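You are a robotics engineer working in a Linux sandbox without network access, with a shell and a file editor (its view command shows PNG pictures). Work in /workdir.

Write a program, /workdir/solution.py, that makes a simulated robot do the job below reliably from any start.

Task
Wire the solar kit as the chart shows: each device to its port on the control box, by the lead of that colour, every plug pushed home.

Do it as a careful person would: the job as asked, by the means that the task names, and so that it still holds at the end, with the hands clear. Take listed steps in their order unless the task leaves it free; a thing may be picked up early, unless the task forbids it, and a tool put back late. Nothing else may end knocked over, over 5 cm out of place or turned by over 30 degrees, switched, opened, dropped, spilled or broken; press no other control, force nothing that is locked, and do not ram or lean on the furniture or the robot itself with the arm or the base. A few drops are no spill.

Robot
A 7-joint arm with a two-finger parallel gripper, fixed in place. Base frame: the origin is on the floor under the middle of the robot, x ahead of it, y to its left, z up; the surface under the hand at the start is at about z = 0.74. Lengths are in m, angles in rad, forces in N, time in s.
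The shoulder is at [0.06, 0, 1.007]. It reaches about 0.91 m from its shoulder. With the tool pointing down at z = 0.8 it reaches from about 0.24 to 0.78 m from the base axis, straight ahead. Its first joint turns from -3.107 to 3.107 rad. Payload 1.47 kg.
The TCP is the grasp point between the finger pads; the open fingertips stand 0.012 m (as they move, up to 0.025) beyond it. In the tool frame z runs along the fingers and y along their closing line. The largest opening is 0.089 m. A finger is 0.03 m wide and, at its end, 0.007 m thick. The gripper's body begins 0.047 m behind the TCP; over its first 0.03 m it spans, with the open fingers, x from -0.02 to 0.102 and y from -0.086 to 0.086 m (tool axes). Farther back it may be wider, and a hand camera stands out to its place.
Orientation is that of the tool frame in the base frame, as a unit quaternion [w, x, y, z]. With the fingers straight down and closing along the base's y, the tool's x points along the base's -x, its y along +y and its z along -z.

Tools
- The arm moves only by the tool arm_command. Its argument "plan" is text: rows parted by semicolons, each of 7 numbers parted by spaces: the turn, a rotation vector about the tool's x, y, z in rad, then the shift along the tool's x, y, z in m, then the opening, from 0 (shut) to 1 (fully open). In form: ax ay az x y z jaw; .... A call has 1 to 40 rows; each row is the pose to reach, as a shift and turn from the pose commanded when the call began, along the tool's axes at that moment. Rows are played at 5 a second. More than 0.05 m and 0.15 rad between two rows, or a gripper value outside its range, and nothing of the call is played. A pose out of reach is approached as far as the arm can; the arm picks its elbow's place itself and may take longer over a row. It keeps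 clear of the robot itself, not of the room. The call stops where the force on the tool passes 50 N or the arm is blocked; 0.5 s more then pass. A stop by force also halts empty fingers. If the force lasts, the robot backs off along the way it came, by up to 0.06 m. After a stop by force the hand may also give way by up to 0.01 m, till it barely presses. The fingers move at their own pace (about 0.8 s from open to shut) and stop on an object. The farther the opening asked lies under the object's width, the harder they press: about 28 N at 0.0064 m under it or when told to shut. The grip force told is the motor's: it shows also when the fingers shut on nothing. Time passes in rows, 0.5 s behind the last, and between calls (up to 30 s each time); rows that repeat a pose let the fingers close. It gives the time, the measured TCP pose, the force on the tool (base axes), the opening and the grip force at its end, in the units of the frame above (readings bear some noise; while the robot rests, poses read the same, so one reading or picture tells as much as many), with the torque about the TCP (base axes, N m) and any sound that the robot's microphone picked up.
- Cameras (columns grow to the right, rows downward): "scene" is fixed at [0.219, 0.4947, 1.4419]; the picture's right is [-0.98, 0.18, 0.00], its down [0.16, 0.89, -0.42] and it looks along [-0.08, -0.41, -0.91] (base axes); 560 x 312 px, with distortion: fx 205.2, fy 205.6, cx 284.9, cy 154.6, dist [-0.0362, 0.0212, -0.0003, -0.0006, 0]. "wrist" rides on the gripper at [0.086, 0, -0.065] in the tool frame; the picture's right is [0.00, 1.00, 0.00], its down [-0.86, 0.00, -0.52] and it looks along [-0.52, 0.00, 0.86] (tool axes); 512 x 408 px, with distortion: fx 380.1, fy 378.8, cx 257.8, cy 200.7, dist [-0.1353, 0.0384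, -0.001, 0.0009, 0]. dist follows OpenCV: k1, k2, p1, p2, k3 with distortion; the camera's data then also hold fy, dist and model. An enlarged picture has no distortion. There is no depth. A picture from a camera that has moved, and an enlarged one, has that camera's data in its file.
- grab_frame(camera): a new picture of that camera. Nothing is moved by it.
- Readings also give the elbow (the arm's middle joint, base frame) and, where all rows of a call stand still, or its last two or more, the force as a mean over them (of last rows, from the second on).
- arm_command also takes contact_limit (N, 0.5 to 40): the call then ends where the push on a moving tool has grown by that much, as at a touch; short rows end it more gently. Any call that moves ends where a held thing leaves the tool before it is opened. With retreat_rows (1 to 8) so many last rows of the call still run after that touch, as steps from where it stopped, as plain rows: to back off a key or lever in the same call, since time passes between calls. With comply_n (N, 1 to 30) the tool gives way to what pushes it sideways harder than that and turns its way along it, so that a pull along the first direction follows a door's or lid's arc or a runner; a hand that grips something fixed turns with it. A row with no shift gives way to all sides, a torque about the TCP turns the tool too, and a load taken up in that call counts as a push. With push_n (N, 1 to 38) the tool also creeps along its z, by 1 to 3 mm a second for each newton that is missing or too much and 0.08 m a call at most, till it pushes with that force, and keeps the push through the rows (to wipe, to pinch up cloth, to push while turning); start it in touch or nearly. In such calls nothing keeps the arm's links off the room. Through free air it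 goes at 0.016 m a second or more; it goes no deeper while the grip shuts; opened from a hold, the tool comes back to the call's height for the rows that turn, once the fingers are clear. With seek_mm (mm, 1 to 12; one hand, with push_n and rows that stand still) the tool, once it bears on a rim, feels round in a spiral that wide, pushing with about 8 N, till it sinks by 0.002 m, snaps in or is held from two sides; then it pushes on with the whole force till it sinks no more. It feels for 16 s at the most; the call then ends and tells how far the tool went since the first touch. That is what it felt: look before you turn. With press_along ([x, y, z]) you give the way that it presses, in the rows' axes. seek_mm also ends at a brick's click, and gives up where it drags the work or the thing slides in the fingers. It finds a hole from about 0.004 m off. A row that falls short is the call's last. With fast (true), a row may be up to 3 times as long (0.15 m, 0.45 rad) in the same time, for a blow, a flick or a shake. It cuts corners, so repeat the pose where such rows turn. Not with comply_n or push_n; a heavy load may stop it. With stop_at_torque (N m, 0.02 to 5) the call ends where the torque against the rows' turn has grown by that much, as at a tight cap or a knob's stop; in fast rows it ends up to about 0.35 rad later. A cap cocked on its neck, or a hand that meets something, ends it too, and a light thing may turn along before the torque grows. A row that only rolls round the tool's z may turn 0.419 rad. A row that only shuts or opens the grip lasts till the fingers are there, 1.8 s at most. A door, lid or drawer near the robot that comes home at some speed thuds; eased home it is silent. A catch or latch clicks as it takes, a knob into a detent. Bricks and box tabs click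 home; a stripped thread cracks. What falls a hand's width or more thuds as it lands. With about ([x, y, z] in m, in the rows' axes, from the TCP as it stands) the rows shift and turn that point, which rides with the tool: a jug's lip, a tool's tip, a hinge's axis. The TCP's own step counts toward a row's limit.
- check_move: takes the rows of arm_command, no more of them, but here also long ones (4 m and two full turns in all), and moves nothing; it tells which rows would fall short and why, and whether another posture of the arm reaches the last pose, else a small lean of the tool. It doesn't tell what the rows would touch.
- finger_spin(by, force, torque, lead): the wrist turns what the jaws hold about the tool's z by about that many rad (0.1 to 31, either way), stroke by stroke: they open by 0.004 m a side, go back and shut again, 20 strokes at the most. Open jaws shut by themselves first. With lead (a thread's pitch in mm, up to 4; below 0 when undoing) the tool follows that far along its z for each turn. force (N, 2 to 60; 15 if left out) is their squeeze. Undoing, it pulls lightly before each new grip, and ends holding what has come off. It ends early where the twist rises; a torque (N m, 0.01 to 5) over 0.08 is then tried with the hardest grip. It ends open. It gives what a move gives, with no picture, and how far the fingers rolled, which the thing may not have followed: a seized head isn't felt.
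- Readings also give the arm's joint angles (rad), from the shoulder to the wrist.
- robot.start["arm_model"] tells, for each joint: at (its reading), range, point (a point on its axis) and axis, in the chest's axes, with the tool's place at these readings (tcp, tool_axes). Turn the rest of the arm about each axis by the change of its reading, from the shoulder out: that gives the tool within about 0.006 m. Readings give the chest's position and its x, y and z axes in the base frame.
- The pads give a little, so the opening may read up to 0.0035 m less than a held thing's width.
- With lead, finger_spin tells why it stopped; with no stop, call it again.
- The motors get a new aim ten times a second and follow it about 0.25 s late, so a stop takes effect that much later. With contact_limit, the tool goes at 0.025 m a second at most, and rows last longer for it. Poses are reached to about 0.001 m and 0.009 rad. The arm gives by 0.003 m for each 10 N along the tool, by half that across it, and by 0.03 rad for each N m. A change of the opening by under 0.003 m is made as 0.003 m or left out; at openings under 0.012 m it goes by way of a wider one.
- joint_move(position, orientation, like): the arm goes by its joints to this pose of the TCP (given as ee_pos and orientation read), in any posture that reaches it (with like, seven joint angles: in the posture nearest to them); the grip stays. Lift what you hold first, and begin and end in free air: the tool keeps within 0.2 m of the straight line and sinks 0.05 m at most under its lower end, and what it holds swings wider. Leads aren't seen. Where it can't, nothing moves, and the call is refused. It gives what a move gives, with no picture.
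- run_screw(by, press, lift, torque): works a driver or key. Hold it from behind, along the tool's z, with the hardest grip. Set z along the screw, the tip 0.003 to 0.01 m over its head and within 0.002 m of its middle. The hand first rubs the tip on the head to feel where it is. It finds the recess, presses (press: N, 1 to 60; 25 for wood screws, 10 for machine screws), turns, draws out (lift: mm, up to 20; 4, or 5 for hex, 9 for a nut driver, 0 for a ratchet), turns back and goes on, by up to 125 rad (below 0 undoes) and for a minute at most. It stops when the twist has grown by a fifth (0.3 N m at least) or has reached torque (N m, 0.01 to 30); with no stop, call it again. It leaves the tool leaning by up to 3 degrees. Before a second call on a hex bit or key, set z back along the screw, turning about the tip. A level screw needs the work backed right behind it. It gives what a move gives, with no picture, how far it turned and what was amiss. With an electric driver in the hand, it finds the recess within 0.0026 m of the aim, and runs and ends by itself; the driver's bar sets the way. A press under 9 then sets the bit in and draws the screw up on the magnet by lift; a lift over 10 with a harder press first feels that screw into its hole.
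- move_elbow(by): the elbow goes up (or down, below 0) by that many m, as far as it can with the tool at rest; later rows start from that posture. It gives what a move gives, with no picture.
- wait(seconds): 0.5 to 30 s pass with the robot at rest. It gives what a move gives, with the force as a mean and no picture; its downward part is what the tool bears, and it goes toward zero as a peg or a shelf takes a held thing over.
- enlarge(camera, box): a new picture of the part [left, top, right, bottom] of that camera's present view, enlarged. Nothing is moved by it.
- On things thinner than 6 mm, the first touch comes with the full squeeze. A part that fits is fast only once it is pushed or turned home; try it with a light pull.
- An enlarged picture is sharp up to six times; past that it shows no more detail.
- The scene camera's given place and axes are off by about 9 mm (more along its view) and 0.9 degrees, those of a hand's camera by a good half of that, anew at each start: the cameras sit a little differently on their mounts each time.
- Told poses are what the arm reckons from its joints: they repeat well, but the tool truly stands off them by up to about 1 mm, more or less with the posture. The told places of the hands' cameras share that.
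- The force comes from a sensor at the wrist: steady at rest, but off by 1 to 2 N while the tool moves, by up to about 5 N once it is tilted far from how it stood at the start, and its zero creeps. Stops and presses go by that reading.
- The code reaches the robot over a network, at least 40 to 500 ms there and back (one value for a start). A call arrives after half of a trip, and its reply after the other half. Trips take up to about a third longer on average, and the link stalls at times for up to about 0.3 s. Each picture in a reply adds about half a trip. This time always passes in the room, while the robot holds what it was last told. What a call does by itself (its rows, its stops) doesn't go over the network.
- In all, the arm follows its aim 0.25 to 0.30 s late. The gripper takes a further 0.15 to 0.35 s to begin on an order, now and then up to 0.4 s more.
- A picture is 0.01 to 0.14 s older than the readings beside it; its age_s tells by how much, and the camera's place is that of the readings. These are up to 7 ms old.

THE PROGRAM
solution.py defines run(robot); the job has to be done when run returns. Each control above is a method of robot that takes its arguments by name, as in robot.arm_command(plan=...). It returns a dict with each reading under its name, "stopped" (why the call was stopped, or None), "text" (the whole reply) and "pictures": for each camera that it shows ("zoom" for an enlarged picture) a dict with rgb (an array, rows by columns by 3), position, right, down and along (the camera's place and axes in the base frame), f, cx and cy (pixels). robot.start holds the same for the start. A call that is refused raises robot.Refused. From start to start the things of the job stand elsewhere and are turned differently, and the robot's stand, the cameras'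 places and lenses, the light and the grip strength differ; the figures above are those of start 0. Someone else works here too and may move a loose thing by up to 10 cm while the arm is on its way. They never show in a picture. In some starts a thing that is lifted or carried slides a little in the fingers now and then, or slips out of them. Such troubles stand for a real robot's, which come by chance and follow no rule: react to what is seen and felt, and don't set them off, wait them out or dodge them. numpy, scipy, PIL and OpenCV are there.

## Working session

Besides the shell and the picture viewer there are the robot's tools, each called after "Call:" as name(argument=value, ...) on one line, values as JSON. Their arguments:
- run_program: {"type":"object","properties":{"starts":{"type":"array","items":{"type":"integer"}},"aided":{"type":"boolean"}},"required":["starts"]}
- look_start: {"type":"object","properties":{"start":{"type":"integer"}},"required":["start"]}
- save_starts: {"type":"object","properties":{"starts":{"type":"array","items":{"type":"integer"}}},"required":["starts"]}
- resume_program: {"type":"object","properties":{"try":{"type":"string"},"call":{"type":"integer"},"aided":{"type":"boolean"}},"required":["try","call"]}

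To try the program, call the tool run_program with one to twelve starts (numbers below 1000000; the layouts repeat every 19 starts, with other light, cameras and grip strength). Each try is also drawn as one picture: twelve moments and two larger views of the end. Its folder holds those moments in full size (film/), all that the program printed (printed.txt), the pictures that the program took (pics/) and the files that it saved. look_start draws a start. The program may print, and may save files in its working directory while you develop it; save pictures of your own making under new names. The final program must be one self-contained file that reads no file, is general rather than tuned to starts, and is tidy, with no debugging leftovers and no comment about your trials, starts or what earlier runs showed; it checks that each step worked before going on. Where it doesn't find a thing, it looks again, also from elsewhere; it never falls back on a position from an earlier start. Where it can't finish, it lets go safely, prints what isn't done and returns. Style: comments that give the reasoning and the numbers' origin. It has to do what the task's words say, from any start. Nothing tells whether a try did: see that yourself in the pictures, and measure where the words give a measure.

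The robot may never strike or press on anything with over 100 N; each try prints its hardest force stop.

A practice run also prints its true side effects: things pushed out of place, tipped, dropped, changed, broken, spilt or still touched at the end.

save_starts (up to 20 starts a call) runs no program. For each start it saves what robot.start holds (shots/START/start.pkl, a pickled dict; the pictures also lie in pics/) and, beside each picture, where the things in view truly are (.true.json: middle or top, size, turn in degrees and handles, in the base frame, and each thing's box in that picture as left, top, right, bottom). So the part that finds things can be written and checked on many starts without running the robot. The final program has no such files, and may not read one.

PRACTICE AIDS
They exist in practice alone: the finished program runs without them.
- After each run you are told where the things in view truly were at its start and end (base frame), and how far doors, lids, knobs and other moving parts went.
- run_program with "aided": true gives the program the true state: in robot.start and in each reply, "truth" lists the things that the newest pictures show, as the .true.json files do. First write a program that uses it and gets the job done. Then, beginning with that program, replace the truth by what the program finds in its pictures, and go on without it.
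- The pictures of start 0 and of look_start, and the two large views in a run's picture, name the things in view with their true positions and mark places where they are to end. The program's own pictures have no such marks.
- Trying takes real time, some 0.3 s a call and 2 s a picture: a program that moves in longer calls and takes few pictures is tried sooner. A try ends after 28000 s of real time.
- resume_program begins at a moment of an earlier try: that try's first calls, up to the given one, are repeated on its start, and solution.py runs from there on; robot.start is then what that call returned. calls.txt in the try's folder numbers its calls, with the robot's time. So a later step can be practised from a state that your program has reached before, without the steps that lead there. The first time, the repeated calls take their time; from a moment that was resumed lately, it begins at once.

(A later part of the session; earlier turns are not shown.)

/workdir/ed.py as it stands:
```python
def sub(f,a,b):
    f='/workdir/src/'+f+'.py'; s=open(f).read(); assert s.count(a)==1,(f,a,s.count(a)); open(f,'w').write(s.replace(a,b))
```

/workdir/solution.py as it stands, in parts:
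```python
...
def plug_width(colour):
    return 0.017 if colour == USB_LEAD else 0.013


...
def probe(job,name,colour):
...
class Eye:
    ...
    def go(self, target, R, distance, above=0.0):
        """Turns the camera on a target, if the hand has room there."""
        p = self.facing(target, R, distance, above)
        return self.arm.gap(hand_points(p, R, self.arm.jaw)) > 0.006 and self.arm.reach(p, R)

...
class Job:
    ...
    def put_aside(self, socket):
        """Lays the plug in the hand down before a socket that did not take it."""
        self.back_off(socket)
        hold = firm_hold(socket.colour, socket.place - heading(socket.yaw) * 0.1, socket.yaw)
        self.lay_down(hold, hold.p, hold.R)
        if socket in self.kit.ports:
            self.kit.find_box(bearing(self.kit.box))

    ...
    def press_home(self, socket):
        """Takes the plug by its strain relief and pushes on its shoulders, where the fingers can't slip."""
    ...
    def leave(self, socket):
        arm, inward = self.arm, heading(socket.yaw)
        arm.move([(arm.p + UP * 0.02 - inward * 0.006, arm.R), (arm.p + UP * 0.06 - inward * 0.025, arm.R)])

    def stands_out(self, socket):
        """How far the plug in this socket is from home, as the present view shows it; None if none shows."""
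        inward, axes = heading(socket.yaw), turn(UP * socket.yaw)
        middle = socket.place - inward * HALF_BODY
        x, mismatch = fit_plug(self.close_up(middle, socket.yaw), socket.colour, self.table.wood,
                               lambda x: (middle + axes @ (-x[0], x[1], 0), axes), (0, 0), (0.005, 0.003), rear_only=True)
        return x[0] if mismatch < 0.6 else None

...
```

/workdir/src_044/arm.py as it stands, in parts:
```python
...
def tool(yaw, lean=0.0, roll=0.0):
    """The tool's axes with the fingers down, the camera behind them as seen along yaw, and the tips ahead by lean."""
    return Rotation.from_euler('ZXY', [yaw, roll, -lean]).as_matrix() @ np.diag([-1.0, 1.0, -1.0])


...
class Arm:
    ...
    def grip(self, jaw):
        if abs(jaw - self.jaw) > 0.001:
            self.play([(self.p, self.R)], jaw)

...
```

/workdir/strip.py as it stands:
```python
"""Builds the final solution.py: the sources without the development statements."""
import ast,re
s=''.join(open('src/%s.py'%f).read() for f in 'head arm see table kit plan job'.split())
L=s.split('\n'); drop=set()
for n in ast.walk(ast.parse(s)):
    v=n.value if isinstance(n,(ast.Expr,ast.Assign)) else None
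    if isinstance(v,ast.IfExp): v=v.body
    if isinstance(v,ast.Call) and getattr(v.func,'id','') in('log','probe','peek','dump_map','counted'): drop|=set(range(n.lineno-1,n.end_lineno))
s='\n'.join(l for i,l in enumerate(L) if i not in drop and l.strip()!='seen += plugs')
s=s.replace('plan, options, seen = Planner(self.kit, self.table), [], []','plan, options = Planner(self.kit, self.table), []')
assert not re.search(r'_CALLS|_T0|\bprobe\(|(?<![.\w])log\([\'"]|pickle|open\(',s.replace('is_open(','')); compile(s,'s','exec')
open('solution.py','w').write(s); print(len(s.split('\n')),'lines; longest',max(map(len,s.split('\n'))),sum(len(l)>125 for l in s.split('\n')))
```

View /workdir/v/a.png

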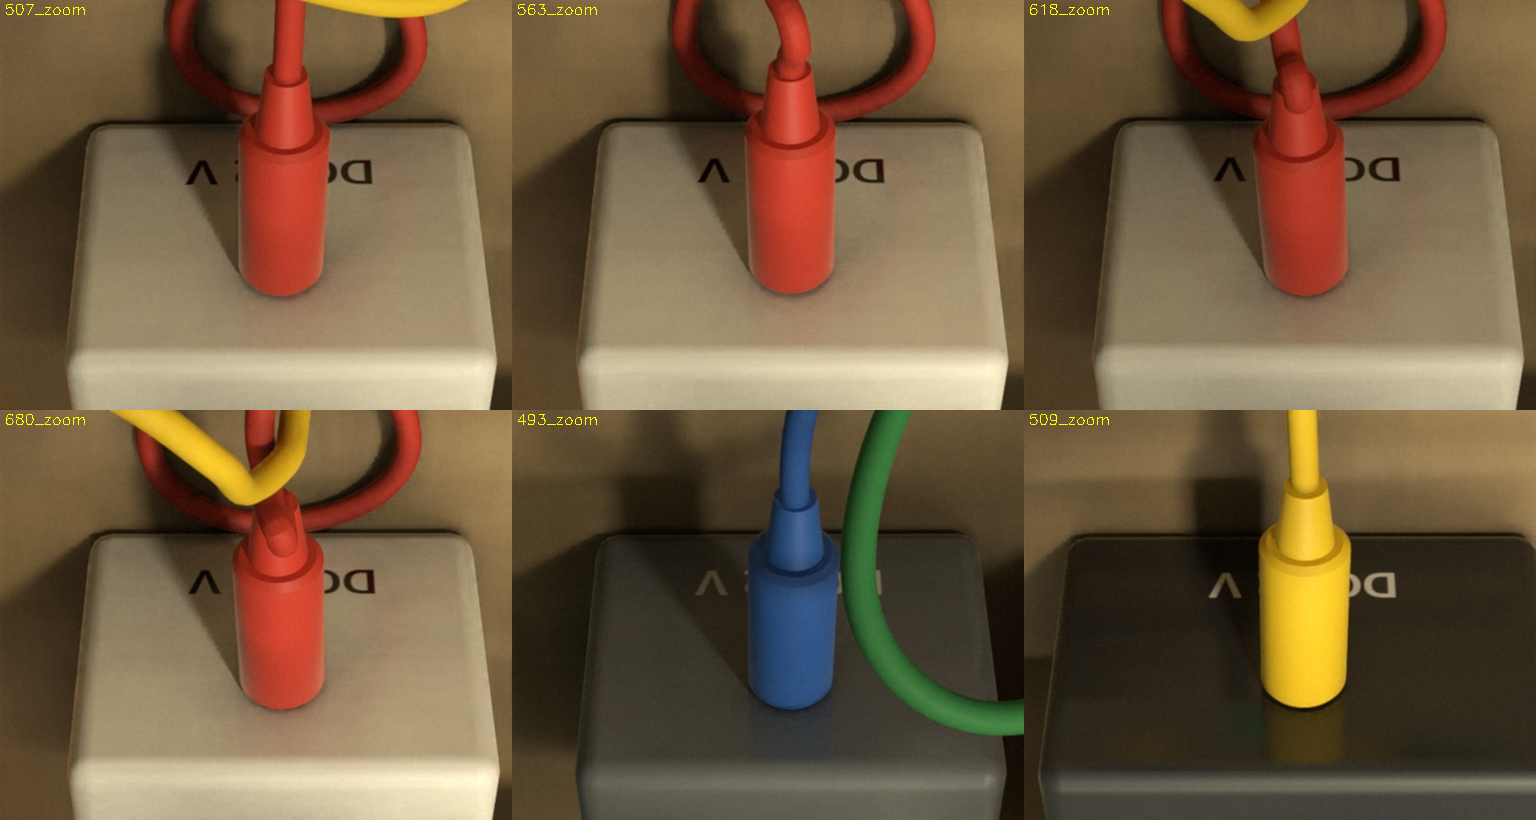

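```bash
cd /workdir && cat > e9.py <<'EOF'
from ed import sub
sub('kit', """    home: bool = False          # and has been heard to snap home
""", """    home: bool = False          # and has been heard to snap home
    firm: bool = False          # and has stood the hardest push since
""")
sub('job', """        if result in ('home', 'half in'):
            socket.filled, socket.home = True, result == 'home'
            arm.grip(hold.jaw)
            return self.leave(socket) if socket.home else self.press_home(socket)
        self.put_aside(socket)
""", """        if result not in ('home', 'half in'):
            return self.put_aside(socket)
        arm.grip(hold.jaw)
        socket.filled, socket.home = True, result == 'home'
        if socket.home:
            self.leave(socket)
        else:
            self.press_home(socket)
""")
sub('job', """            socket.home = result == 'home'
            arm.grip(plug_width(socket.colour) + 0.008)
        self.leave(socket)
""", """            arm.grip(plug_width(socket.colour) + 0.008)
        # A plug that has snapped once would snap again. If it stands the push instead, it was home already.
        socket.firm = socket.home and result == 'stuck'
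        socket.home = socket.firm or result == 'home'
        self.leave(socket)
""")
sub('job', """        arm.grip(plug_width(socket.colour) + 0.008)
        probe(self, 'loose', socket.colour)
""", """        arm.grip(plug_width(socket.colour) + 0.008)
        probe(self, 'loose', socket.colour)
        result = None
""")
sub('job', """                    socket.filled = socket.home = False
""", """                    socket.filled = socket.home = socket.firm = False
""")
sub('job', """        for socket, out in outs.items():
            socket.home &= bool(out - row * (socket in kit.ports) < 0.004)
        amiss = [socket for socket in kit.sockets if not socket.home]
""", """        amiss = [socket for socket in kit.sockets if not socket.home]
        for socket, out in outs.items():
            most = 0.004 + row * (socket in kit.ports)
            if socket.home and not socket.firm and out > most:
                # Its own cord on the table below can lengthen a plug's outline, but hardly in a steeper look as well.
                if not self.eye.go(socket.place, tool(socket.yaw, 0.5), 0.2) or (self.stands_out(socket) or out) > most:
                    amiss.append(socket)
""")
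EOF
python3 e9.py && python3 strip.py && python3 -c "import solution" && awk 'length>120 {print FILENAME":"FNR": "length}' solution.py | wc -l && awk 'length>125 {print FNR": "$0}' solution.py; wc -l solution.py; cat src/arm.py
```

```text
1739 lines; longest 135 9
28
174:         plain = (np.abs(Q[:, 0] - az) < 2) & (np.abs(Q[:, 0]) < 2.6) & (np.abs(Q[:, 0] + Q[:, 2] - az) < 1.7) & (np.abs(Q[:, 4]) < 1.9)
453:     peak &= (np.abs(a) <= reach[0]) & (np.abs(b) <= reach[1]) & (dark < 0.5 * np.maximum(rim, 0)) & (rim > dark) & (score > 0.25)
1107:                 turned = [leaning(top + (above - top) * way, plug.yaw + swing * t) for way, t in ((0, 0.2), (0.3, 0.45), (0.6, 0.7))]
1121:         cost = (self.crowding(plug.colour, places, yaws) + np.abs(span - 0.32) + 5 * np.maximum(np.abs(span - 0.31) - 0.08, 0)
1143:                     way = self.fits(end) and self.hoist(plug, hold, far, end.raised(0.07)[0], bearing(near - far), [end.raised(0)])
1337:             way = [(hold.p + UP * up + hold.R[:, 1] * side * by, hold.R) for by, up in ((0, 0.005), (0.016, 0.005), (0.036, 0.015))]
1589:         for socket in sorted((socket for socket in kit.sockets if socket.filled), key=lambda socket: kit.uv(socket.place)[1]):
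1590:             if self.eye.go(socket.place, tool(socket.yaw, 0.2), 0.2) or self.eye.go(socket.place, tool(socket.yaw, 0.3), 0.26):
1703:             hold = Hold(standing(kit.point(-0.16, np.clip(kit.uv(arm.p)[1], -0.3, 0.3)), arm.R, jaw), arm.R, jaw, arm.opening)
1738 solution.py


def unit(v):
    v = np.asarray(v, float)
    return v / np.linalg.norm(v, axis=-1, keepdims=True)


def heading(yaw):
    return np.array([np.cos(yaw), np.sin(yaw), 0.0])


def left_of(yaw):
    return heading(yaw + np.pi / 2)


def bearing(v):
    return np.arctan2(v[..., 1], v[..., 0])


def at_level(p, z):
    return np.array([p[0], p[1], z])


def wrap(a):
    return (a + np.pi) % (2 * np.pi) - np.pi


def turn(rotvec):
    return Rotation.from_rotvec(rotvec).as_matrix()


def turn_of(R):
    return Rotation.from_matrix(R).as_rotvec()


def from_quat(q):
    return Rotation.from_quat([q[1], q[2], q[3], q[0]]).as_matrix()


def tool(yaw, lean=0.0, roll=0.0):
    """The tool's axes with the fingers down, the camera behind them as seen along yaw, and the tips ahead by lean."""
    return Rotation.from_euler('ZXY', [yaw, roll, -lean]).as_matrix() @ np.diag([-1.0, 1.0, -1.0])


class Kinematics:
    """The arm's model, to know beforehand which posture gets through a whole move within the joints' ranges."""

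    def __init__(self, start):
        m = start['arm_model']
        chest, axes = np.array(start['chest position']), np.array(start['chest axes']).T
        self.at, self.limits = np.array(m['at']), np.array(m['range'])
        self.points = np.array(m['point']) @ axes.T + chest
        self.axes = unit(np.array(m['axis']) @ axes.T)
        self.tcp = axes @ m['tcp'] + chest
        self.tool = Rotation.from_matrix(axes @ np.array(m['tool_axes']).T).as_matrix()
        self.cross = np.array([np.cross(np.eye(3), a) for a in self.axes])

    def chain(self, Q):
        """For each row of joint angles: the TCP, the tool's axes, the Jacobian and a point on each joint's axis."""
        n = len(Q)
        R, t = np.tile(np.eye(3), (n, 1, 1)), np.zeros((n, 3))
        points, axes = np.empty((n, 7, 3)), np.empty((n, 7, 3))
        for i, K in enumerate(self.cross):
            points[:, i], axes[:, i] = R @ self.points[i] + t, R @ self.axes[i]
            a = (Q[:, i] - self.at[i])[:, None, None]
            R = R @ (np.eye(3) + np.sin(a) * K + (1 - np.cos(a)) * (K @ K))
            t = points[:, i] - R @ self.points[i]
        p = R @ self.tcp + t
        J = np.concatenate([np.cross(axes, p[:, None] - points), axes], 2).transpose(0, 2, 1)
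        return p, R @ self.tool, J, points

    def track(self, Q, p, R, steps):
        """Draws postures to a pose by damped least squares: (postures, which of them got there, joint points)."""
        for k in range(steps + 1):
            now, Rn, J, points = self.chain(Q)
            e = np.c_[p - now, turn_of(R @ Rn.transpose(0, 2, 1))]
            if k == steps:
                return Q, np.abs(e).max(1) < 2e-3, points
            Jt = J.transpose(0, 2, 1)
            d = (Jt @ np.linalg.solve(J @ Jt + 2e-5 * np.eye(6), e[..., None]))[..., 0]
            Q = Q + d / np.maximum(1, np.abs(d).max(1, keepdims=True) / 0.4)

    def room(self, Q, points):
        """How far each posture is from trouble, as an angle: a joint's limit, a low elbow, the mast, a stretched arm."""
        joints = np.minimum(Q - self.limits[:, 0], self.limits[:, 1] - Q).min(1)
        elbow = points[:, 3]
        mast = np.linalg.norm(elbow[:, :2] - MAST, axis=1)
        return np.minimum.reduce([joints, (elbow[:, 2] - 1.06) * 4, (mast - 0.13) * 6, (Q[:, 3] - 0.55),
                                  np.full(len(Q), 0.4)])

    def postures(self, p, R):
        """A spread of postures that reach a pose, from seeds with the elbow swung from far left to far right."""
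        az = np.arctan2(p[1], p[0] - 0.06)
        seeds = np.array([[az + a, b, -a, 2.2, 0, 0.7, 0] for a in np.arange(-1.75, 1.8, 0.35)
                          for b in (-0.9, -0.5, -0.2, 0.2, 0.5, 0.9)])
        seeds[:, 6] = wrap(az - np.arctan2(R[1, 0], R[0, 0]))
        Q, ok, _ = self.track(seeds, p, R, 25)
        Q = Q[ok]
        if not len(Q):
            return Q
        null = np.linalg.svd(self.chain(Q)[2])[2][:, -1]
        Q = np.vstack([Q + s * null for s in (-0.4, -0.2, 0, 0.2, 0.4)])
        Q, ok, points = self.track(Q, p, R, 4)
        Q[:, ::2] = wrap(Q[:, ::2])
        # Postures with the shoulder or the wrist turned backwards add nothing, and the way to them leads round the back.
        plain = (np.abs(Q[:, 0] - az) < 2) & (np.abs(Q[:, 0]) < 2.6) & (np.abs(Q[:, 0] + Q[:, 2] - az) < 1.7) & (np.abs(Q[:, 4]) < 1.9)
        Q = Q[ok & plain & (self.room(Q, points) > 0.02)]
        return Q[np.unique(np.round(Q / 0.15), axis=0, return_index=True)[1]]

    def follow(self, Q, poses):
        """The least room that each posture keeps along these poses."""
        room = np.full(len(Q), np.inf)
        for p, R in poses:
            Q, ok, points = self.track(Q, p, R, 2)
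            room = np.minimum(room, np.where(ok, self.room(Q, points), -1))
        return room


def between(p, R, way, step=0.04, swing=0.13):
    """Cuts a way into poses that are close enough for rows, whose limits are 0.05 m and 0.15 rad."""
    out = []
    for p1, R1 in way:
        rv = turn_of(R.T @ R1)
        n = max(1, int(np.ceil(max(np.linalg.norm(p1 - p) / step, np.linalg.norm(rv) / swing))))
        out += [(p + (p1 - p) * k / n, R @ turn(rv * k / n)) for k in range(1, n + 1)]
        p, R = p1, R1
    return out


def hand_points(p, R, jaw):
    """Corners of the hand's outline: fingertips, finger roots, knuckles, body, camera and the block opposite it."""
    parts = [((-0.015, 0.015), jaw / 2 + 0.007, (0.025,)), ((-0.016, 0.016), jaw / 2 + 0.014, (0.013,)),
             ((-0.007, 0.007), jaw / 2 + 0.051, (-0.043,)), ((-0.02, 0.033), 0.051, (-0.047,)),
             ((-0.037, 0.037), 0.047, (-0.15,)), ((0.085, 0.112), 0.013, (-0.065, -0.095)),
             ((-0.056,), 0.02, (-0.079, -0.117))]
    return np.vstack([block(x, (-y, y), z) for x, y, z in parts]) @ R.T + p


class Arm:
    """Moves in the base frame. p and R are the tool's place and axes as last measured."""

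    def __init__(self, robot):
        self.robot, self.kin, self.snaps = robot, Kinematics(robot.start), 0
        self.note(robot.start)
        self.jaw = min(self.opening, FULL_OPENING)
        # How far points are from the nearest obstacle. Till the kit is found, anything may stand as high as a device.
        self.gap = lambda points: points[:, 2].min() - DEVICE_TOP

    def note(self, reply):
        self.reply = reply
        self.p, self.R = np.array(reply['ee_pos']), from_quat(reply['orientation'])
        self.q, self.opening = np.array(reply['joint angles']), reply['opening']
        self.force = np.array(reply['ft_force'])
        self.snaps += 'snap' in reply['text']

    def play(self, poses, jaw=None, **options):
        """Plays poses as rows. True if the last one was reached with no stop."""
        self.jaw = self.jaw if jaw is None else jaw
        while poses:
            part, poses = poses[:40], poses[40:]        # a call takes 40 rows
            rows = [(*turn_of(self.R.T @ R), *self.R.T @ (p - self.p), self.jaw / FULL_OPENING) for p, R in part]
            self.note(self.robot.arm_command(plan='; '.join(' '.join('%.5f' % v for v in row) for row in rows), **options))
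            if self.reply['stopped'] or np.linalg.norm(self.p - part[-1][0]) > 0.015:
                log('      stop:', str(self.reply['stopped'])[:70], self.p - part[-1][0], np.round(self.reply['ft_force'], 1))
                return False
        return True

    def move(self, way, jaw=None, step=0.035, **options):
        return self.play(between(self.p, self.R, way, step), jaw, **options)

    def shift(self, by, **options):
        return self.move([(self.p + by, self.R)], **options)

    def grip(self, jaw):
        if abs(jaw - self.jaw) > 0.001:
            self.play([(self.p, self.R)], jaw)

    def jump(self, p, R, q):
        """One move by the joints, to the posture nearest q. True if the hand got there."""
        x, y, z, w = Rotation.from_matrix(R).as_quat()
        try:
            self.note(self.robot.joint_move(position=[float(v) for v in p], like=[float(v) for v in q],
                                            orientation=[float(v) for v in (w, x, y, z)]))
        except self.robot.Refused:
            log('      REFUSED', p, q, self.q)
            return False
        return np.linalg.norm(self.p - p) < 0.01

    def posture(self, p, R, then=()):
        """(joint angles, room) of the posture at p, R from which the way `then` can be followed."""
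        Q = self.kin.postures(p, R)
        if not len(Q):
            return None, -1.0
        room = self.kin.follow(Q, [(p, R)] + between(p, R, then))
        # Room counts up to 0.22 rad; beyond that the nearest posture wins.
        k = np.argmax(np.minimum(room, 0.22) * 12 - np.abs(Q - self.q).max(1) * 0.3 - 10 * (room < LEAST_ROOM))
        return Q[k], room[k]

    def can_follow(self, way):
        return self.posture(*way[0], way[1:])[1] >= LEAST_ROOM

    def clearance(self, way, jaw):
        """The hand's least distance from all that stands on the table, along a way."""
        return min(self.gap(hand_points(p, R, jaw)) for p, R in [way[0]] + between(*way[0], way[1:], 0.015))

    def path_is_free(self, q0, q1, margin=0.03):
        """Whether the hand keeps its distance while the joints go evenly from one posture to another."""
        p, R, _, _ = self.kin.chain(np.linspace(q0, q1, 25))
        points = [hand_points(*pose, self.jaw) for pose in zip(p, R)]
        gaps = np.array([min(self.gap(hand), hand[:, 2].min() - TABLE - 0.02) for hand in points])
        return gaps.min() > min(margin, gaps[0] - 0.004, gaps[-1] - 0.004)

    def stopovers(self, p, R, q):
        """(p, R, posture) in the open, from which the last bit to the posture q at p, R is short and free."""
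        for part in (0.3, 0.6, 1.0):
            over = p + (aloft(p) - p) * part
            Q, ok, points = self.kin.track(q[None], over, R, 8)
            if ok[0] and self.kin.room(Q, points)[0] > 0.02 and np.abs(Q[0] - q).max() < 1.2:
                yield over, R, Q[0]
        for axes in (R, tool(bearing(-R[:, 0]))):
            for via in sorted(self.kin.postures(aloft(p), axes), key=lambda via: np.abs(via - q).max())[:9:3]:
                yield aloft(p), axes, via

    def reach(self, p, R, then=()):
        """Takes the hand to p, R by its joints, by way of the open air if need be."""
        q = self.posture(p, R, then)[0]
        if q is None:
            return False
        for again in (False, True):
            if again:
                self.move([(aloft(self.p), self.R)])
            if self.path_is_free(self.q, q) and self.jump(p, R, q):
                return True
            for over, axes, via in self.stopovers(p, R, q):
                if (self.path_is_free(self.q, via) and self.path_is_free(via, q, 0.008)
                        and self.jump(over, axes, via) and self.jump(p, R, q)):
                    return True
        log('      NOREACH', p)
        return False


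def aloft(p):
    """The place near p that is higher than all on the table, and easy for the arm."""
    return np.r_[unit(p[:2]) * np.clip(np.hypot(*p[:2]), 0.36, 0.45), max(p[2], 1.1)]
```

```bash
cd /workdir && cat src/table.py src/plan.py
```

```text
@dataclass
class Plug:
    """A plug that lies on the table."""
    colour: str
    middle: np.ndarray
    yaw: float                  # where its pin points
    score: float
    cord: np.ndarray = None     # points along its cord, from the strain relief on
    on_edge: bool = False       # a USB plug that the fingers have found standing on its narrow side


class TableMap:
    """The table in front of the devices as seen from above, 1 mm to the cell, with a layer for each lead."""
    STEP, FRONT, RIGHT, SHAPE = 0.001, -0.37, -0.52, (410, 1000)

    def __init__(self, origin, yaw, is_open):
        self.axes = np.array([heading(yaw), left_of(yaw)])
        self.corner = at_level(origin, TABLE + 0.005) + (self.FRONT, self.RIGHT) @ self.axes
        self.cells = self.corner + np.moveaxis(np.indices(self.SHAPE), 0, -1) * self.STEP @ self.axes
        self.open = is_open(self.cells)
        self.range = np.full(self.SHAPE, np.inf)
        self.layers = {colour: np.zeros(self.SHAPE, np.float32) for colour in TINTS}
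        self.wood = None

    def paste(self, picture, hidden):
        """Takes over what this picture shows from nearer than those before it."""
        rgb, inside = picture.sample(self.cells, hidden)
        inside &= self.open
        if inside.sum() < 1000:
            return
        chroma, light = tint(cv2.GaussianBlur(rgb, (0, 0), 0.7))
        typical = np.median(np.c_[chroma[inside], light[inside]], 0)
        if self.wood is None:
            self.wood = typical
        # The wood's own brightness is taken from the surroundings, since the arm's shadow lies across it.
        ground = cv2.medianBlur(np.uint8(np.where(inside, light, typical[2]) * 45), 71) / np.float32(45)
        distance = np.linalg.norm(self.cells - picture.c, axis=-1)
        better = inside & (distance < self.range + 0.02)
        self.range[better] = distance[better]
        for colour, layer in self.layers.items():
            layer[better] = share(chroma[better] - self.wood[:2], (light - ground)[better], colour)

    def read(self, layer, points):
        index = (points - self.corner) @ self.axes.T / self.STEP
        return map_coordinates(layer, np.moveaxis(index, -1, 0), order=1)

    def others(self, colour):
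        return np.max([layer for name, layer in self.layers.items() if name != colour], 0)

    def plugs(self, colour):
        """The plugs of that colour, best first: a body with a cord behind it and nothing of its colour around it."""
        own, side = self.layers[colour], plug_width(colour) / 2
        covered = np.maximum(own, 0.6 * self.others(colour))
        nose = HALF_BODY + (PIN if colour == USB_LEAD else 0)     # the USB shell is as bright as the body
        body, tail = patch((-0.013, 0.013), side - 0.001), patch((-0.036, -0.015), 0.001)
        around = ((0.5, patch((-0.013, 0.013), side + 0.004, side + 0.0015)),
                  (0.4, patch((nose + 0.002, nose + 0.007), side)),
                  (0.3, patch((-0.023, -0.016), side + 0.001, 0.0055)))

        def score(middle, yaw):
            return (self.read(covered, placed(body, middle, yaw)).mean(-1)
                    + 0.45 * self.read(covered, placed(tail, middle, yaw)).mean(-1)
                    - sum(weight * self.read(own, placed(part, middle, yaw)).mean(-1) for weight, part in around))

        fill = cv2.GaussianBlur(own, (0, 0), 4)[::3, ::3]
        seeds = np.argwhere(fill > 0.52)
        seeds = self.cells[::3, ::3][tuple(seeds[np.argsort(-fill[tuple(seeds.T)])[:300]].T)]
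        yaws = np.linspace(-np.pi, np.pi, 32, endpoint=False)
        scores = np.array([score(seeds, np.full(len(seeds), yaw)) for yaw in yaws])
        found = []
        while scores.size and scores.max() > 0.8 and len(found) < 4:
            k, i = np.unravel_index(scores.argmax(), scores.shape)
            x = np.array([*seeds[i, :2], yaws[k]])
            fit = minimize(lambda x: -score(at_level(x, 0), x[2]), x, method='Nelder-Mead', options=dict(
                initial_simplex=[x, *(x + np.diag([0.002, 0.002, 0.08]))], xatol=1e-3, fatol=1e-3))
            plug = Plug(colour, at_level(fit.x, TABLE + plug_height(colour) / 2), wrap(fit.x[2]), -fit.fun)
            scores[:, i] = 0
            scores[:, (np.abs((seeds - plug.middle) @ heading(plug.yaw)) < 0.026)
                   & (np.abs((seeds - plug.middle) @ left_of(plug.yaw)) < side + 0.002)] = 0
            found.append(plug)
        found = sorted((plug for plug in found if plug.score > 0.95), key=lambda plug: -plug.score)
        for plug in found:
            plug.cord = self.trace(colour, plug.middle - heading(plug.yaw) * 0.024, plug.yaw + np.pi, 0.3)
        # Bright parts of the robot's stand show at the table's front edge, but they have no cord.
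        return [plug for plug in found if len(plug.cord) > 30 or (plug.middle - self.corner) @ self.axes[0] > 0.065]

    def cord_ends(self, colour):
        """Both ends of the longest stretch of this lead's cord that shows, each as a plug with no score."""
        seeds, longest = self.cells[blurred(self.layers[colour], 1.5) > 0.55], []
        yaws = np.linspace(0, np.pi, 12, endpoint=False)
        for seed in seeds[::len(seeds) // 12 + 1]:
            yaw = yaws[self.read(self.layers[colour], placed(patch((-0.015, 0.015), 0), seed, yaws)).mean(1).argmax()]
            cord = np.vstack([self.trace(colour, seed, yaw, 0.45)[:0:-1], self.trace(colour, seed, yaw + np.pi, 0.45)])
            longest = max(longest, cord, key=len)
        ends = (longest, longest[::-1]) if len(longest) > 20 else ()
        return [Plug(colour, cord[0], bearing(cord[0] - cord[4]), 0.0, cord) for cord in ends]

    def covers(self, plug):
        """The colours of the leads that lie across this plug's cord: there they show, and it does not."""
        hidden = plug.cord[self.read(self.layers[plug.colour], plug.cord) < 0.3]
        return {colour for colour, layer in self.layers.items() if (self.read(layer, hidden) > 0.6).any()}

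    def before(self, socket):
        """The colours of the leads that come close to a socket."""
        zone = placed(patch((-0.03, -0.004), 0.05), socket.place, socket.yaw)
        return {colour for colour, layer in self.layers.items() if (self.read(layer, zone) > 0.6).sum() > 8}

    def clutter(self, colour, cord, plug=None):
        """Two layers of all that lies about besides this cord and plug: anything, and what is thicker than a cord."""
        own = self.layers[colour].copy()
        outline = [(cord, 9)] + ([(placed(patch((-0.02, 0.024), 0), plug.middle, plug.yaw),
                                   round(plug_width(colour) / self.STEP) + 5)] if plug else [])
        for points, width in outline:
            cells = np.round((points - self.corner) @ self.axes.T / self.STEP).astype(np.int32)
            cv2.polylines(own, [cells[:, ::-1].copy()], False, 0, width)
        anything = np.maximum(own, self.others(colour))
        thick = cv2.morphologyEx(np.uint8(anything > 0.5), cv2.MORPH_OPEN, np.ones((7, 7)))
        return np.float32(blurred(anything, 1) > 0.4), np.float32(cv2.dilate(thick, np.ones((3, 3))))

    def trace(self, colour, point, yaw, length):
        """Follows a cord from a point on, also under other cords. Returns its points, 4 mm apart."""
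        ridge = cv2.GaussianBlur(self.layers[colour], (0, 0), 1.5)
        ridge = np.maximum(ridge, 0.35 * cv2.GaussianBlur(self.others(colour), (0, 0), 1.5))
        # Arcs 24 mm long, which may set off a little askew; a cord bends no tighter than a radius of 13 mm.
        askew, bend = (a.ravel() for a in np.meshgrid(np.linspace(-0.3, 0.3, 7), np.linspace(-0.3, 0.3, 13)))
        turns = askew[:, None] + bend[:, None] * np.arange(0.5, 6)
        points = [np.array(point)]
        while len(points) * CORD < length:
            steps = CORD * np.stack([np.cos(yaw + turns), np.sin(yaw + turns), 0 * turns], -1)
            value = self.read(ridge, points[-1] + steps.cumsum(1)).mean(1) - 0.15 * np.abs(askew) - 0.2 * np.abs(bend)
            k = value.argmax()
            if value[k] < 0.22:
                break
            points.append(points[-1] + steps[k, 0])
            yaw += askew[k] + bend[k]
        return np.array(points)


def patch(along, outer, inner=0.0):
    """Points 2 mm apart or less that fill a strip on either side of the x axis."""
    x = np.linspace(*along, int((along[1] - along[0]) / 0.002) + 2)
    y = np.linspace(inner, outer, int((outer - inner) / 0.002) + 2)
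    return block(x, np.unique(np.r_[-y, y]), (0,))


def placed(points, middle, yaw):
    """Points given along and across a heading, for one place or for many."""
    cos, sin = np.cos(yaw)[..., None], np.sin(yaw)[..., None]
    x, y = points[:, 0], points[:, 1]
    return np.asarray(middle)[..., None, :] + np.stack([x * cos - y * sin, x * sin + y * cos, 0 * x * cos], -1)


@dataclass
class Hold:
    """A way to take hold of a lead that lies on the table."""
    p: np.ndarray               # the TCP with the fingertips on the table
    R: np.ndarray
    jaw: float                  # the opening on the way down
    width: float                # what the fingers should then find between them
    tips: float = 0.0           # how far above the table the fingertips stay
    seat: float = 0.0           # at which such height a plug would sit in them as one does that lay flat

    def raised(self, by):
        return self.p + UP * by, self.R


def standing(point, R, jaw):
    """The TCP's place above a point at which the lowest corner of the fingertips touches the table."""
    return at_level(point, TABLE - hand_points(np.zeros(3), R, jaw)[:, 2].min())


def tipped(point, middle, yaw, pitch):
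    """Where a point goes that rides with a lying plug when its cord lifts the tail, and the turn that this is."""
    nose, tilt = at_level(middle + heading(yaw) * HALF_BODY, TABLE), turn(left_of(yaw) * pitch)
    return nose + tilt @ (point - nose), tilt


def firm_hold(colour, middle, yaw, pitch=0.0):
    """The hold for plugging in: as deep as the table allows, and far enough back for the tips to clear the socket's face."""
    R, jaw = tool(yaw, LEAN), plug_width(colour) + 0.008
    p, tilt = tipped(standing(middle - heading(yaw) * GRIP_BACK, R, jaw), middle, yaw, pitch)
    down = standing(p, tilt @ R, jaw)
    # A raised tail leaves room to reach 5 mm further round the plug, in case it is raised less than it seems.
    return Hold(down, tilt @ R, jaw, plug_width(colour), max(p[2] - down[2] - 0.005, 0.0), p[2] - down[2])


def home_pose(socket):
    """The tool's pose when a plug in the firm hold is home."""
    hold = firm_hold(socket.colour, socket.place - heading(socket.yaw) * HALF_BODY, socket.yaw)
    return hold.raised(SOCKET_LEVEL - TABLE - plug_height(socket.colour) / 2)


def waiting_pose(socket):
    """The tool's pose from which it goes down to a socket, clear of the plugs beside it."""
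    home, R = home_pose(socket)
    return at_level(home - heading(socket.yaw) * 0.05, CARRY), R


def finger_zone(along, width, jaw):
    """The patches of table that the two fingertips need, beside a thing of that width."""
    return patch(along, jaw / 2 + 0.008, width / 2 + 0.002)


def spread_out(places, cost, count):
    """Indices of the cheapest places, 6 cm apart: what the joints refuse at one place they mostly refuse near it too."""
    order = np.argsort(cost)
    for _ in range(count):
        if len(order):
            yield order[0]
            order = order[np.linalg.norm(places[order] - places[order[0]], axis=1) > 0.06]


class Planner:
    """Works out from a map of the table how a plug can be got at."""

    def __init__(self, kit, table):
        self.kit, self.arm, self.table = kit, kit.arm, table

    def share(self, layer, zone, middle, yaw):
        """How much of a zone, put at middle and turned by yaw, a layer of the map fills."""
        return self.table.read(layer, placed(zone, middle, yaw)).mean(-1)

    def fits(self, hold):
        """Whether the hand clears the kit in this hold."""
        return self.kit.gap(hand_points(hold.p, hold.R, hold.jaw)) > 0.004

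    def anchor(self, colour):
        """Where the lead's other end is fixed, if it is."""
        return next((socket.place for socket in self.kit.sockets if socket.colour == colour and socket.filled), None)

    def crossed(self, plug):
        """Whether another lead runs over the plug, so that it would get between the fingers and be lifted with it.

        A lead that is plugged in may hover, and the map then shows it up to about 8 mm from where it is.
        """
        def runs_over(colour):
            reach = plug_width(plug.colour) / 2 + (-0.002 if self.anchor(colour) is None else 0.007)
            zone = placed(patch((-0.024, 0.014), reach), plug.middle, plug.yaw)
            return (self.table.read(self.table.layers[colour], zone) > 0.6).sum() > 3

        return any(runs_over(colour) for colour in TINTS if colour != plug.colour)

    def lies_free(self, plug):
        """The leaning fingertips touch the table with their rear half; in front they clear a cord, but not a plug."""
        anything, thick = self.table.clutter(plug.colour, plug.cord[:8], plug)
        hold = firm_hold(plug.colour, plug.middle, plug.yaw)
        return (not self.crossed(plug)
                and self.share(anything, finger_zone((-0.02, -0.004), hold.width, hold.jaw), plug.middle, plug.yaw) < 0.02
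                and self.share(thick, finger_zone((-0.022, 0.011), hold.width, hold.jaw), plug.middle, plug.yaw) < 0.02)

    def route(self, colour, hold, p, R, height, then=()):
        """A way from a hold up, across and to p, R that the hand clears and the joints allow, or None."""
        top, end, anchor = at_level(hold.p, height), at_level(p, max(height, p[2])), self.anchor(colour)
        if anchor is not None and np.linalg.norm(anchor - hold.p) > LEAD_LENGTH - 0.09:
            # A stretched lead has no slack for the lift, so the hand gives way towards its other end.
            top = top + unit(at_level(anchor - hold.p, 0)) * 0.04
        short = turn_of(R @ hold.R.T)[2]
        # Where the last joint would run out, the plug goes the long way round, higher, to pass over its own cord.
        for swing, rise in [(short, 0.0)] + [(short - np.sign(short) * 2 * np.pi, 0.05)] * bool(then):
            tries = 0
            for out in (0.0, 0.04, 0.08, 0.13, 0.19):
                bow = UP * rise - heading(self.kit.yaw) * out
                way = [(hold.p, hold.R), (top + at_level(bow, 0) / 4, hold.R)] + [
                    (top + (end - top) * t + bow * np.sin(np.pi * t) ** 0.7, turn(UP * swing * t) @ hold.R)
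                    for t in (0.25, 0.5, 0.75)] + [(end, R), (p, R)]
                if tries < 2 and self.arm.clearance(way, hold.width) > 0.003:
                    if self.arm.can_follow([hold.raised(0.08), *way, *then]):
                        return way
                    tries += 1
        return None

    def way_to(self, plug, socket):
        """The way on which the plug, taken in the firm hold, goes straight to this socket, or None."""
        hold = firm_hold(plug.colour, plug.middle, plug.yaw)
        return self.route(plug.colour, hold, *waiting_pose(socket), CARRY, [home_pose(socket)]) if self.fits(hold) else None

    def crowding(self, colour, places, yaws):
        """How much of the other leads lies where this lead's plug would land, to within the 2 cm that it strays."""
        clutter = np.float32(self.table.others(colour) > 0.4)
        return (3 * self.share(clutter, patch((-0.04, 0.035), 0.025)[::3], places, yaws)
                + 2 * self.share(clutter, patch((-0.06, 0.06), 0.045)[::7], places, yaws)
                + np.abs(self.kit.uv(places)[0] + 0.15))

    def hoist(self, plug, hold, landing, end, yaw, then=()):
        """(lift, rest): hoists the whole lead clear and pays it out again. None if the arm can't.

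        A lead that is drawn straight from under another stays linked with it, and the two then tug at the box.
        Paid out from above it lies on top of all others: its far plug at the landing, and the hand at `end`
        with this plug pointing along yaw. All of it is done over the table's middle, in case anything falls.
        """
        (u, v), travel = self.kit.uv(plug.cord[:40].mean(0)), bearing(end - landing)
        middle = self.kit.point(np.clip(u, -0.17, -0.13), np.clip(v, -0.28, 0.24), TABLE + 0.3)
        flip = wrap(bearing(-hold.R[:, 0]) - plug.yaw)

        def leaning(p, pointing, share=1.0):
            """Far out, the hand gets to the top only if it leans outwards."""
            lean = share * np.clip((np.hypot(*p[:2]) - 0.42) * 5, 0, 0.8)
            return p, turn(-left_of(bearing(p)) * lean) @ tool(pointing + flip)

        # Paid out straight behind the hand, the cord gets no twist, and the far plug comes to lie flat; the
        # lean twists it by as much as it is. Where the joints don't allow this, a round plug may land any way up.
        # A plug that is held on its edge makes the lead hang a quarter turn off, so that is paid out crosswise.
        lean = np.clip((np.hypot(*landing[:2]) - 0.42) * 5, 0, 0.8) * np.sin(travel - bearing(landing))
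        for part, off in (((1.0, np.pi / 2), (1.0, -np.pi / 2)) if plug.on_edge else
                          ((1.0, 0), (0.7, 0)) if plug.colour == USB_LEAD else ((1.0, 0), (0.5, 0), (0.0, 0))):
            aside = wrap(travel + off - yaw)
            pointing = yaw + part * (aside + lean)
            # The cord hangs 4 cm behind the hand. The way down bulges, so that the far plug tips over towards the hand.
            above, top = at_level(landing + heading(pointing) * 0.04, HOIST), at_level(middle, HOIST)
            down = [leaning(above, pointing)] + [
                leaning(at_level(above + (end - above) * across, end[2] + (HOIST - 0.04 - end[2]) * high),
                        yaw + part * (aside * still + lean * (1 - across)), 1 - across)
                for across, high, still in ((0, 1, 1), (0.47, 0.8, 1), (0.83, 0.42, 0.5))]
            down.append((end, turn(UP * (yaw - plug.yaw)) @ hold.R))
            short = wrap(pointing - plug.yaw)
            for swing in (short, short - np.sign(short) * 2 * np.pi):
                turned = [leaning(top + (above - top) * way, plug.yaw + swing * t) for way, t in ((0, 0.2), (0.3, 0.45), (0.6, 0.7))]
                lift, rest = [(hold.p, hold.R), hold.raised(0.04), (middle, hold.R), turned[0]], turned[1:] + down
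                if (self.arm.clearance(lift + rest, hold.width) > 0.003
                        and self.arm.can_follow([hold.raised(0.08), *lift, *rest, *then])):
                    log('    landing', np.array(self.kit.uv(landing)), 'swing %.1f part %.1f' % (swing, part))
                    return lift, rest
        return None

    def hoist_to(self, plug, socket, other):
        """The hoist that brings a lead's first plug to this socket and lays the second ready for the other."""
        kit, hold = self.kit, firm_hold(plug.colour, plug.middle, plug.yaw)
        before, places = waiting_pose(socket)[0], self.landings(plug.colour)
        span, yaws = np.linalg.norm((places - before)[:, :2], axis=1), bearing(places - before)
        # The free plug lands on the side of its own socket, so that the lead will make a plain loop.
        side = np.sign((other.place - socket.place) @ left_of(kit.yaw))
        cost = (self.crowding(plug.colour, places, yaws) + np.abs(span - 0.32) + 5 * np.maximum(np.abs(span - 0.31) - 0.08, 0)
                + 10 * (side * (places - socket.place) @ left_of(kit.yaw) < 0.15))
        for k in spread_out(places, cost, 5 * self.fits(hold)):
            if self.way_to(Plug(plug.colour, at_level(places[k], plug.middle[2]), yaws[k], 0), other):
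                way = self.hoist(plug, hold, places[k], before, socket.yaw, [home_pose(socket)])
                if way:
                    return way
        return None

    def lay_out(self, plug, holds):
        """(hold, lift, rest) that hoists a loose lead and lays it out with both plugs in the open.

        They are put 38 cm apart: with more slack, the bend that every lead keeps in its middle would curl into a loop.
        """
        places = self.landings(plug.colour)
        cost = self.crowding(plug.colour, places, np.full(len(places), self.kit.yaw + np.pi / 2))
        for hold in itertools.islice(holds, 4):
            for k in spread_out(places, cost, 2):
                j = np.argmin(cost + 3 * np.abs(np.linalg.norm(places - places[k], axis=1) - 0.38))
                for far, near in ((places[j], places[k]), (places[k], places[j])):
                    swing = turn(UP * (bearing(near - far) - plug.yaw))
                    end = replace(hold, p=at_level(near + swing @ (hold.p - plug.middle), hold.p[2]), R=swing @ hold.R)
                    way = self.fits(end) and self.hoist(plug, hold, far, end.raised(0.07)[0], bearing(near - far), [end.raised(0)])
                    if way:
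                        return hold, *way
        return None

    def body_holds(self, plug):
        """Upright fingers that stop just above the cords take a plug by its upper half."""
        thick = self.table.clutter(plug.colour, plug.cord[:8], plug)[1]
        width = plug_height(plug.colour) if plug.on_edge else plug_width(plug.colour)
        for along, flip in itertools.product((0, -0.008, 0.008), (0, np.pi)):
            point, R, jaw = plug.middle + heading(plug.yaw) * along, tool(plug.yaw + flip), plug_width(plug.colour) + 0.008
            hold = Hold(standing(point, R, jaw), R, jaw, width, CORD + 0.0003)
            if self.fits(hold) and self.share(thick, finger_zone((-0.016, 0.016), width, jaw), point, plug.yaw) < 0.02:
                yield hold

    def cord_holds(self, colour, cord, indices, plug=None):
        """Holds on the cord at those of its points where it lies alone."""
        for k in indices:
            stretch = cord[max(k - 6, 0):k + 7]
            yaw, anything = bearing(stretch[0] - stretch[-1]), self.table.clutter(colour, stretch, plug)[0]
            point = stretch[2:-2].mean(0)
            if self.share(anything, finger_zone((-0.016, 0.016), 0, 0.016), point, yaw) < 0.02:
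                for flip in (0, np.pi):
                    hold = Hold(standing(point, tool(yaw + flip), 0.016), tool(yaw + flip), 0.016, CORD)
                    if self.fits(hold):
                        yield hold

    def landings(self, colour):
        """Places in the open middle of the table that the lead reaches."""
        kit, anchor = self.kit, self.anchor(colour)
        places = np.array([kit.point(u, v) for u in np.arange(-0.24, -0.07, 0.01) for v in np.arange(-0.36, 0.33, 0.01)])
        places = places[(np.hypot(*places[:, :2].T) > 0.3) & (kit.gaps(places + UP * 0.03) > 0.04)]
        return places if anchor is None else places[np.linalg.norm(places - anchor, axis=1) < LEAD_LENGTH - 0.1]

    def move_plug(self, plug, holds, sockets):
        """(hold, way) that lays the plug where the firm hold can take it and bring it to one of the sockets."""
        # The cord is springy: a plug stays as it is laid only if it points away from where its cord lies,
        # and if it has been drawn there rather than pushed.
        pivot = plug.cord[30] if len(plug.cord) > 30 else plug.middle - heading(plug.yaw) * 0.14
        places = self.landings(plug.colour)
        yaws = bearing(places - pivot) + wrap(plug.yaw - bearing(plug.middle - pivot)) / 2
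        moved, pushed = (np.linalg.norm(places - plug.middle, axis=1),
                         np.linalg.norm(plug.middle - pivot) - np.linalg.norm(places - pivot, axis=1))
        clutter = self.table.clutter(plug.colour, plug.cord[:30], plug)[0]
        cost = (moved + (moved < 0.025) + 2 * np.maximum(pushed, 0)
                + 3 * self.share(clutter, patch((-0.026, 0.022), 0.022)[::3], places, yaws)
                + self.share(clutter, patch((-0.04, 0.034), 0.034)[::7], places, yaws))
        for hold in itertools.islice(holds, 4):
            order, tries = np.argsort(cost)[:400], 0
            while len(order) and tries < 4:
                k, order = order[0], order[1:]
                laid = Plug(plug.colour, at_level(places[k], plug.middle[2]), yaws[k], 0)
                swing, firm = turn(UP * (yaws[k] - plug.yaw)), firm_hold(plug.colour, laid.middle, laid.yaw)
                end = replace(hold, p=laid.middle + swing @ (hold.p - plug.middle), R=swing @ hold.R, jaw=hold.jaw + 0.01)
                if self.fits(end) and self.fits(replace(firm, jaw=firm.jaw + 0.025)):
                    way = self.route(plug.colour, hold, end.p, end.R, hold.p[2] + 0.045)
                    if way and any(self.way_to(laid, socket) for socket in sockets):
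                        return hold, way
                    # What the joints refuse at one place they mostly refuse near it too.
                    order, tries = order[np.linalg.norm(places[order] - places[k], axis=1) > 0.06], tries + 1
        return None

    def drag_cord(self, colour, cord, holds):
        """(hold, way) that draws the cord's first point, and what hangs on it, after the hand into the open."""
        places = self.landings(colour)
        middle = np.linalg.norm(places - self.kit.point(-0.16, 0), axis=1)
        for hold in itertools.islice(holds, 6):
            drawn = np.linalg.norm(places - cord[0], axis=1) - np.linalg.norm(hold.p - cord[0])
            cost = 2 * np.abs(drawn - 0.08) + 0.5 * np.linalg.norm(places - hold.p, axis=1) + 0.5 * middle
            for k in np.argsort(cost)[:100:20]:
                end = replace(hold, p=at_level(places[k], hold.p[2]), jaw=hold.jaw + 0.01)
                way = self.fits(end) and self.route(colour, hold, end.p, end.R, hold.p[2] + 0.08)
                if way:
                    return hold, way
        return None

    def rake(self, plug):
        """(hold, pull): shut fingers, slanted away from the kit, go down behind the cord and draw it out."""
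        kit, best = self.kit, (np.inf, None)
        anything, thick = self.table.clutter(plug.colour, plug.cord[:25], plug)
        distance = kit.gaps(plug.middle + UP * 0.05)
        for k, side in itertools.product(range(4, min(len(plug.cord) - 3, 14), 3), (-1, 1)):
            yaw = bearing(plug.cord[k - 3] - plug.cord[k + 3])
            inward = left_of(yaw) * np.sign(left_of(yaw) @ heading(kit.yaw))
            R = tool(bearing(inward) - side * np.pi / 2, 0, side * 0.6)
            edge = at_level(plug.cord[k] + inward * 0.007, TABLE)
            hold = Hold(edge - R @ (0, -side * 0.007, TIP), R, 0.0, 0.0)
            pull = -inward * np.clip(0.085 - distance + 0.002 * k, 0.03, 0.07)
            track = patch((-0.008, np.linalg.norm(pull) + 0.012), 0.017)
            cost = (0.002 * k + self.share(anything, track, edge, bearing(pull))
                    + 3 * self.share(thick, track, edge, bearing(pull)))
            way = [(hold.p + UP * 0.08 + pull / 2, R), hold.raised(0.03), hold.raised(0), (hold.p + pull, R)]
            if (cost < best[0] and inward @ heading(kit.yaw) > 0.5 and self.arm.clearance(way, 0) > 0.002
                    and self.arm.can_follow(way)):
                best = cost, (hold, pull)
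        return best[1]
```

```bash
cd /workdir && awk 'length>120 {print FNR": "$0}' solution.py; cat ed.py; cat strip.py
```

```text
152:         """How far each posture is from trouble, as an angle: a joint's limit, a low elbow, the mast, a stretched arm."""
173:         # Postures with the shoulder or the wrist turned backwards add nothing, and the way to them leads round the back.
174:         plain = (np.abs(Q[:, 0] - az) < 2) & (np.abs(Q[:, 0]) < 2.6) & (np.abs(Q[:, 0] + Q[:, 2] - az) < 1.7) & (np.abs(Q[:, 4]) < 1.9)
230:             self.note(self.robot.arm_command(plan='; '.join(' '.join('%.5f' % v for v in row) for row in rows), **options))
453:     peak &= (np.abs(a) <= reach[0]) & (np.abs(b) <= reach[1]) & (dark < 0.5 * np.maximum(rim, 0)) & (rim > dark) & (score > 0.25)
489:     body = np.vstack([block((x,), (less - y, y - less), (less - z, z - less)) if colour == USB_LEAD else ring(x, y - less)
793:         top = placed(patch((0.006, BOX[0] - 0.006), BOX[1] / 2 - 0.006), at_level(self.box, TABLE + BOX[2]), self.box_yaw)
969:     """The hold for plugging in: as deep as the table allows, and far enough back for the tips to clear the socket's face."""
995:     """Indices of the cheapest places, 6 cm apart: what the joints refuse at one place they mostly refuse near it too."""
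1038:                 and self.share(anything, finger_zone((-0.02, -0.004), hold.width, hold.jaw), plug.middle, plug.yaw) < 0.02
1065:         return self.route(plug.colour, hold, *waiting_pose(socket), CARRY, [home_pose(socket)]) if self.fits(hold) else None
1107:                 turned = [leaning(top + (above - top) * way, plug.yaw + swing * t) for way, t in ((0, 0.2), (0.3, 0.45), (0.6, 0.7))]
1121:         cost = (self.crowding(plug.colour, places, yaws) + np.abs(span - 0.32) + 5 * np.maximum(np.abs(span - 0.31) - 0.08, 0)
1143:                     way = self.fits(end) and self.hoist(plug, hold, far, end.raised(0.07)[0], bearing(near - far), [end.raised(0)])
1153:             point, R, jaw = plug.middle + heading(plug.yaw) * along, tool(plug.yaw + flip), plug_width(plug.colour) + 0.008
1173:         places = np.array([kit.point(u, v) for u in np.arange(-0.24, -0.07, 0.01) for v in np.arange(-0.36, 0.33, 0.01)])
1196:                 end = replace(hold, p=laid.middle + swing @ (hold.p - plug.middle), R=swing @ hold.R, jaw=hold.jaw + 0.01)
1280:         """The firm hold as a close picture gives it, since the lead may have been moved meanwhile. None if it is gone."""
1293:             x, mismatch = fit_plug(picture, colour, self.table.wood, lambda x: pose((*x, 0)), (0, 0, 0), (0.006, 0.006, 0.2))
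1337:             way = [(hold.p + UP * up + hold.R[:, 1] * side * by, hold.R) for by, up in ((0, 0.005), (0.016, 0.005), (0.036, 0.015))]
1355:             nearest = np.argmin([np.linalg.norm(p - arm.p) + 0.1 * np.linalg.norm(turn_of(R.T @ arm.R)) for p, R in rows])
1397:                 arm.move([(low, arm.R), (low - heading(self.kit.yaw) * 0.05 + left_of(self.kit.yaw) * swing * 0.04, arm.R)],
1478:             if self.arm.clearance([(self.arm.p, self.arm.R), (p, R)], self.arm.opening) > 0.002 and self.carry([(p, R)]):
1582:                                lambda x: (middle + axes @ (-x[0], x[1], 0), axes), (0, 0), (0.005, 0.003), rear_only=True)
1589:         for socket in sorted((socket for socket in kit.sockets if socket.filled), key=lambda socket: kit.uv(socket.place)[1]):
1590:             if self.eye.go(socket.place, tool(socket.yaw, 0.2), 0.2) or self.eye.go(socket.place, tool(socket.yaw, 0.3), 0.26):
1648:             yield 0.5 + 0.5 * plan.crossed(plug), 'move by body', 1, lambda: move(plan.body_holds(plug)), self.lay_elsewhere
1703:             hold = Hold(standing(kit.point(-0.16, np.clip(kit.uv(arm.p)[1], -0.3, 0.3)), arm.R, jaw), arm.R, jaw, arm.opening)
def sub(f,a,b):
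    f='/workdir/src/'+f+'.py'; s=open(f).read(); assert s.count(a)==1,(f,a,s.count(a)); open(f,'w').write(s.replace(a,b))
"""Builds the final solution.py: the sources without the development statements."""
import ast,re
s=''.join(open('src/%s.py'%f).read() for f in 'head arm see table kit plan job'.split())
L=s.split('\n'); drop=set()
for n in ast.walk(ast.parse(s)):
    v=n.value if isinstance(n,(ast.Expr,ast.Assign)) else None
    if isinstance(v,ast.IfExp): v=v.body
    if isinstance(v,ast.Call) and getattr(v.func,'id','') in('log','probe','peek','dump_map','counted'): drop|=set(range(n.lineno-1,n.end_lineno))
s='\n'.join(l for i,l in enumerate(L) if i not in drop and l.strip()!='seen += plugs')
s=s.replace('plan, options, seen = Planner(self.kit, self.table), [], []','plan, options = Planner(self.kit, self.table), []')
assert not re.search(r'_CALLS|_T0|\bprobe\(|(?<![.\w])log\([\'"]|pickle|open\(',s.replace('is_open(','')); compile(s,'s','exec')
open('solution.py','w').write(s); print(len(s.split('\n')),'lines; longest',max(map(len,s.split('\n'))),sum(len(l)>125 for l in s.split('\n')))
```

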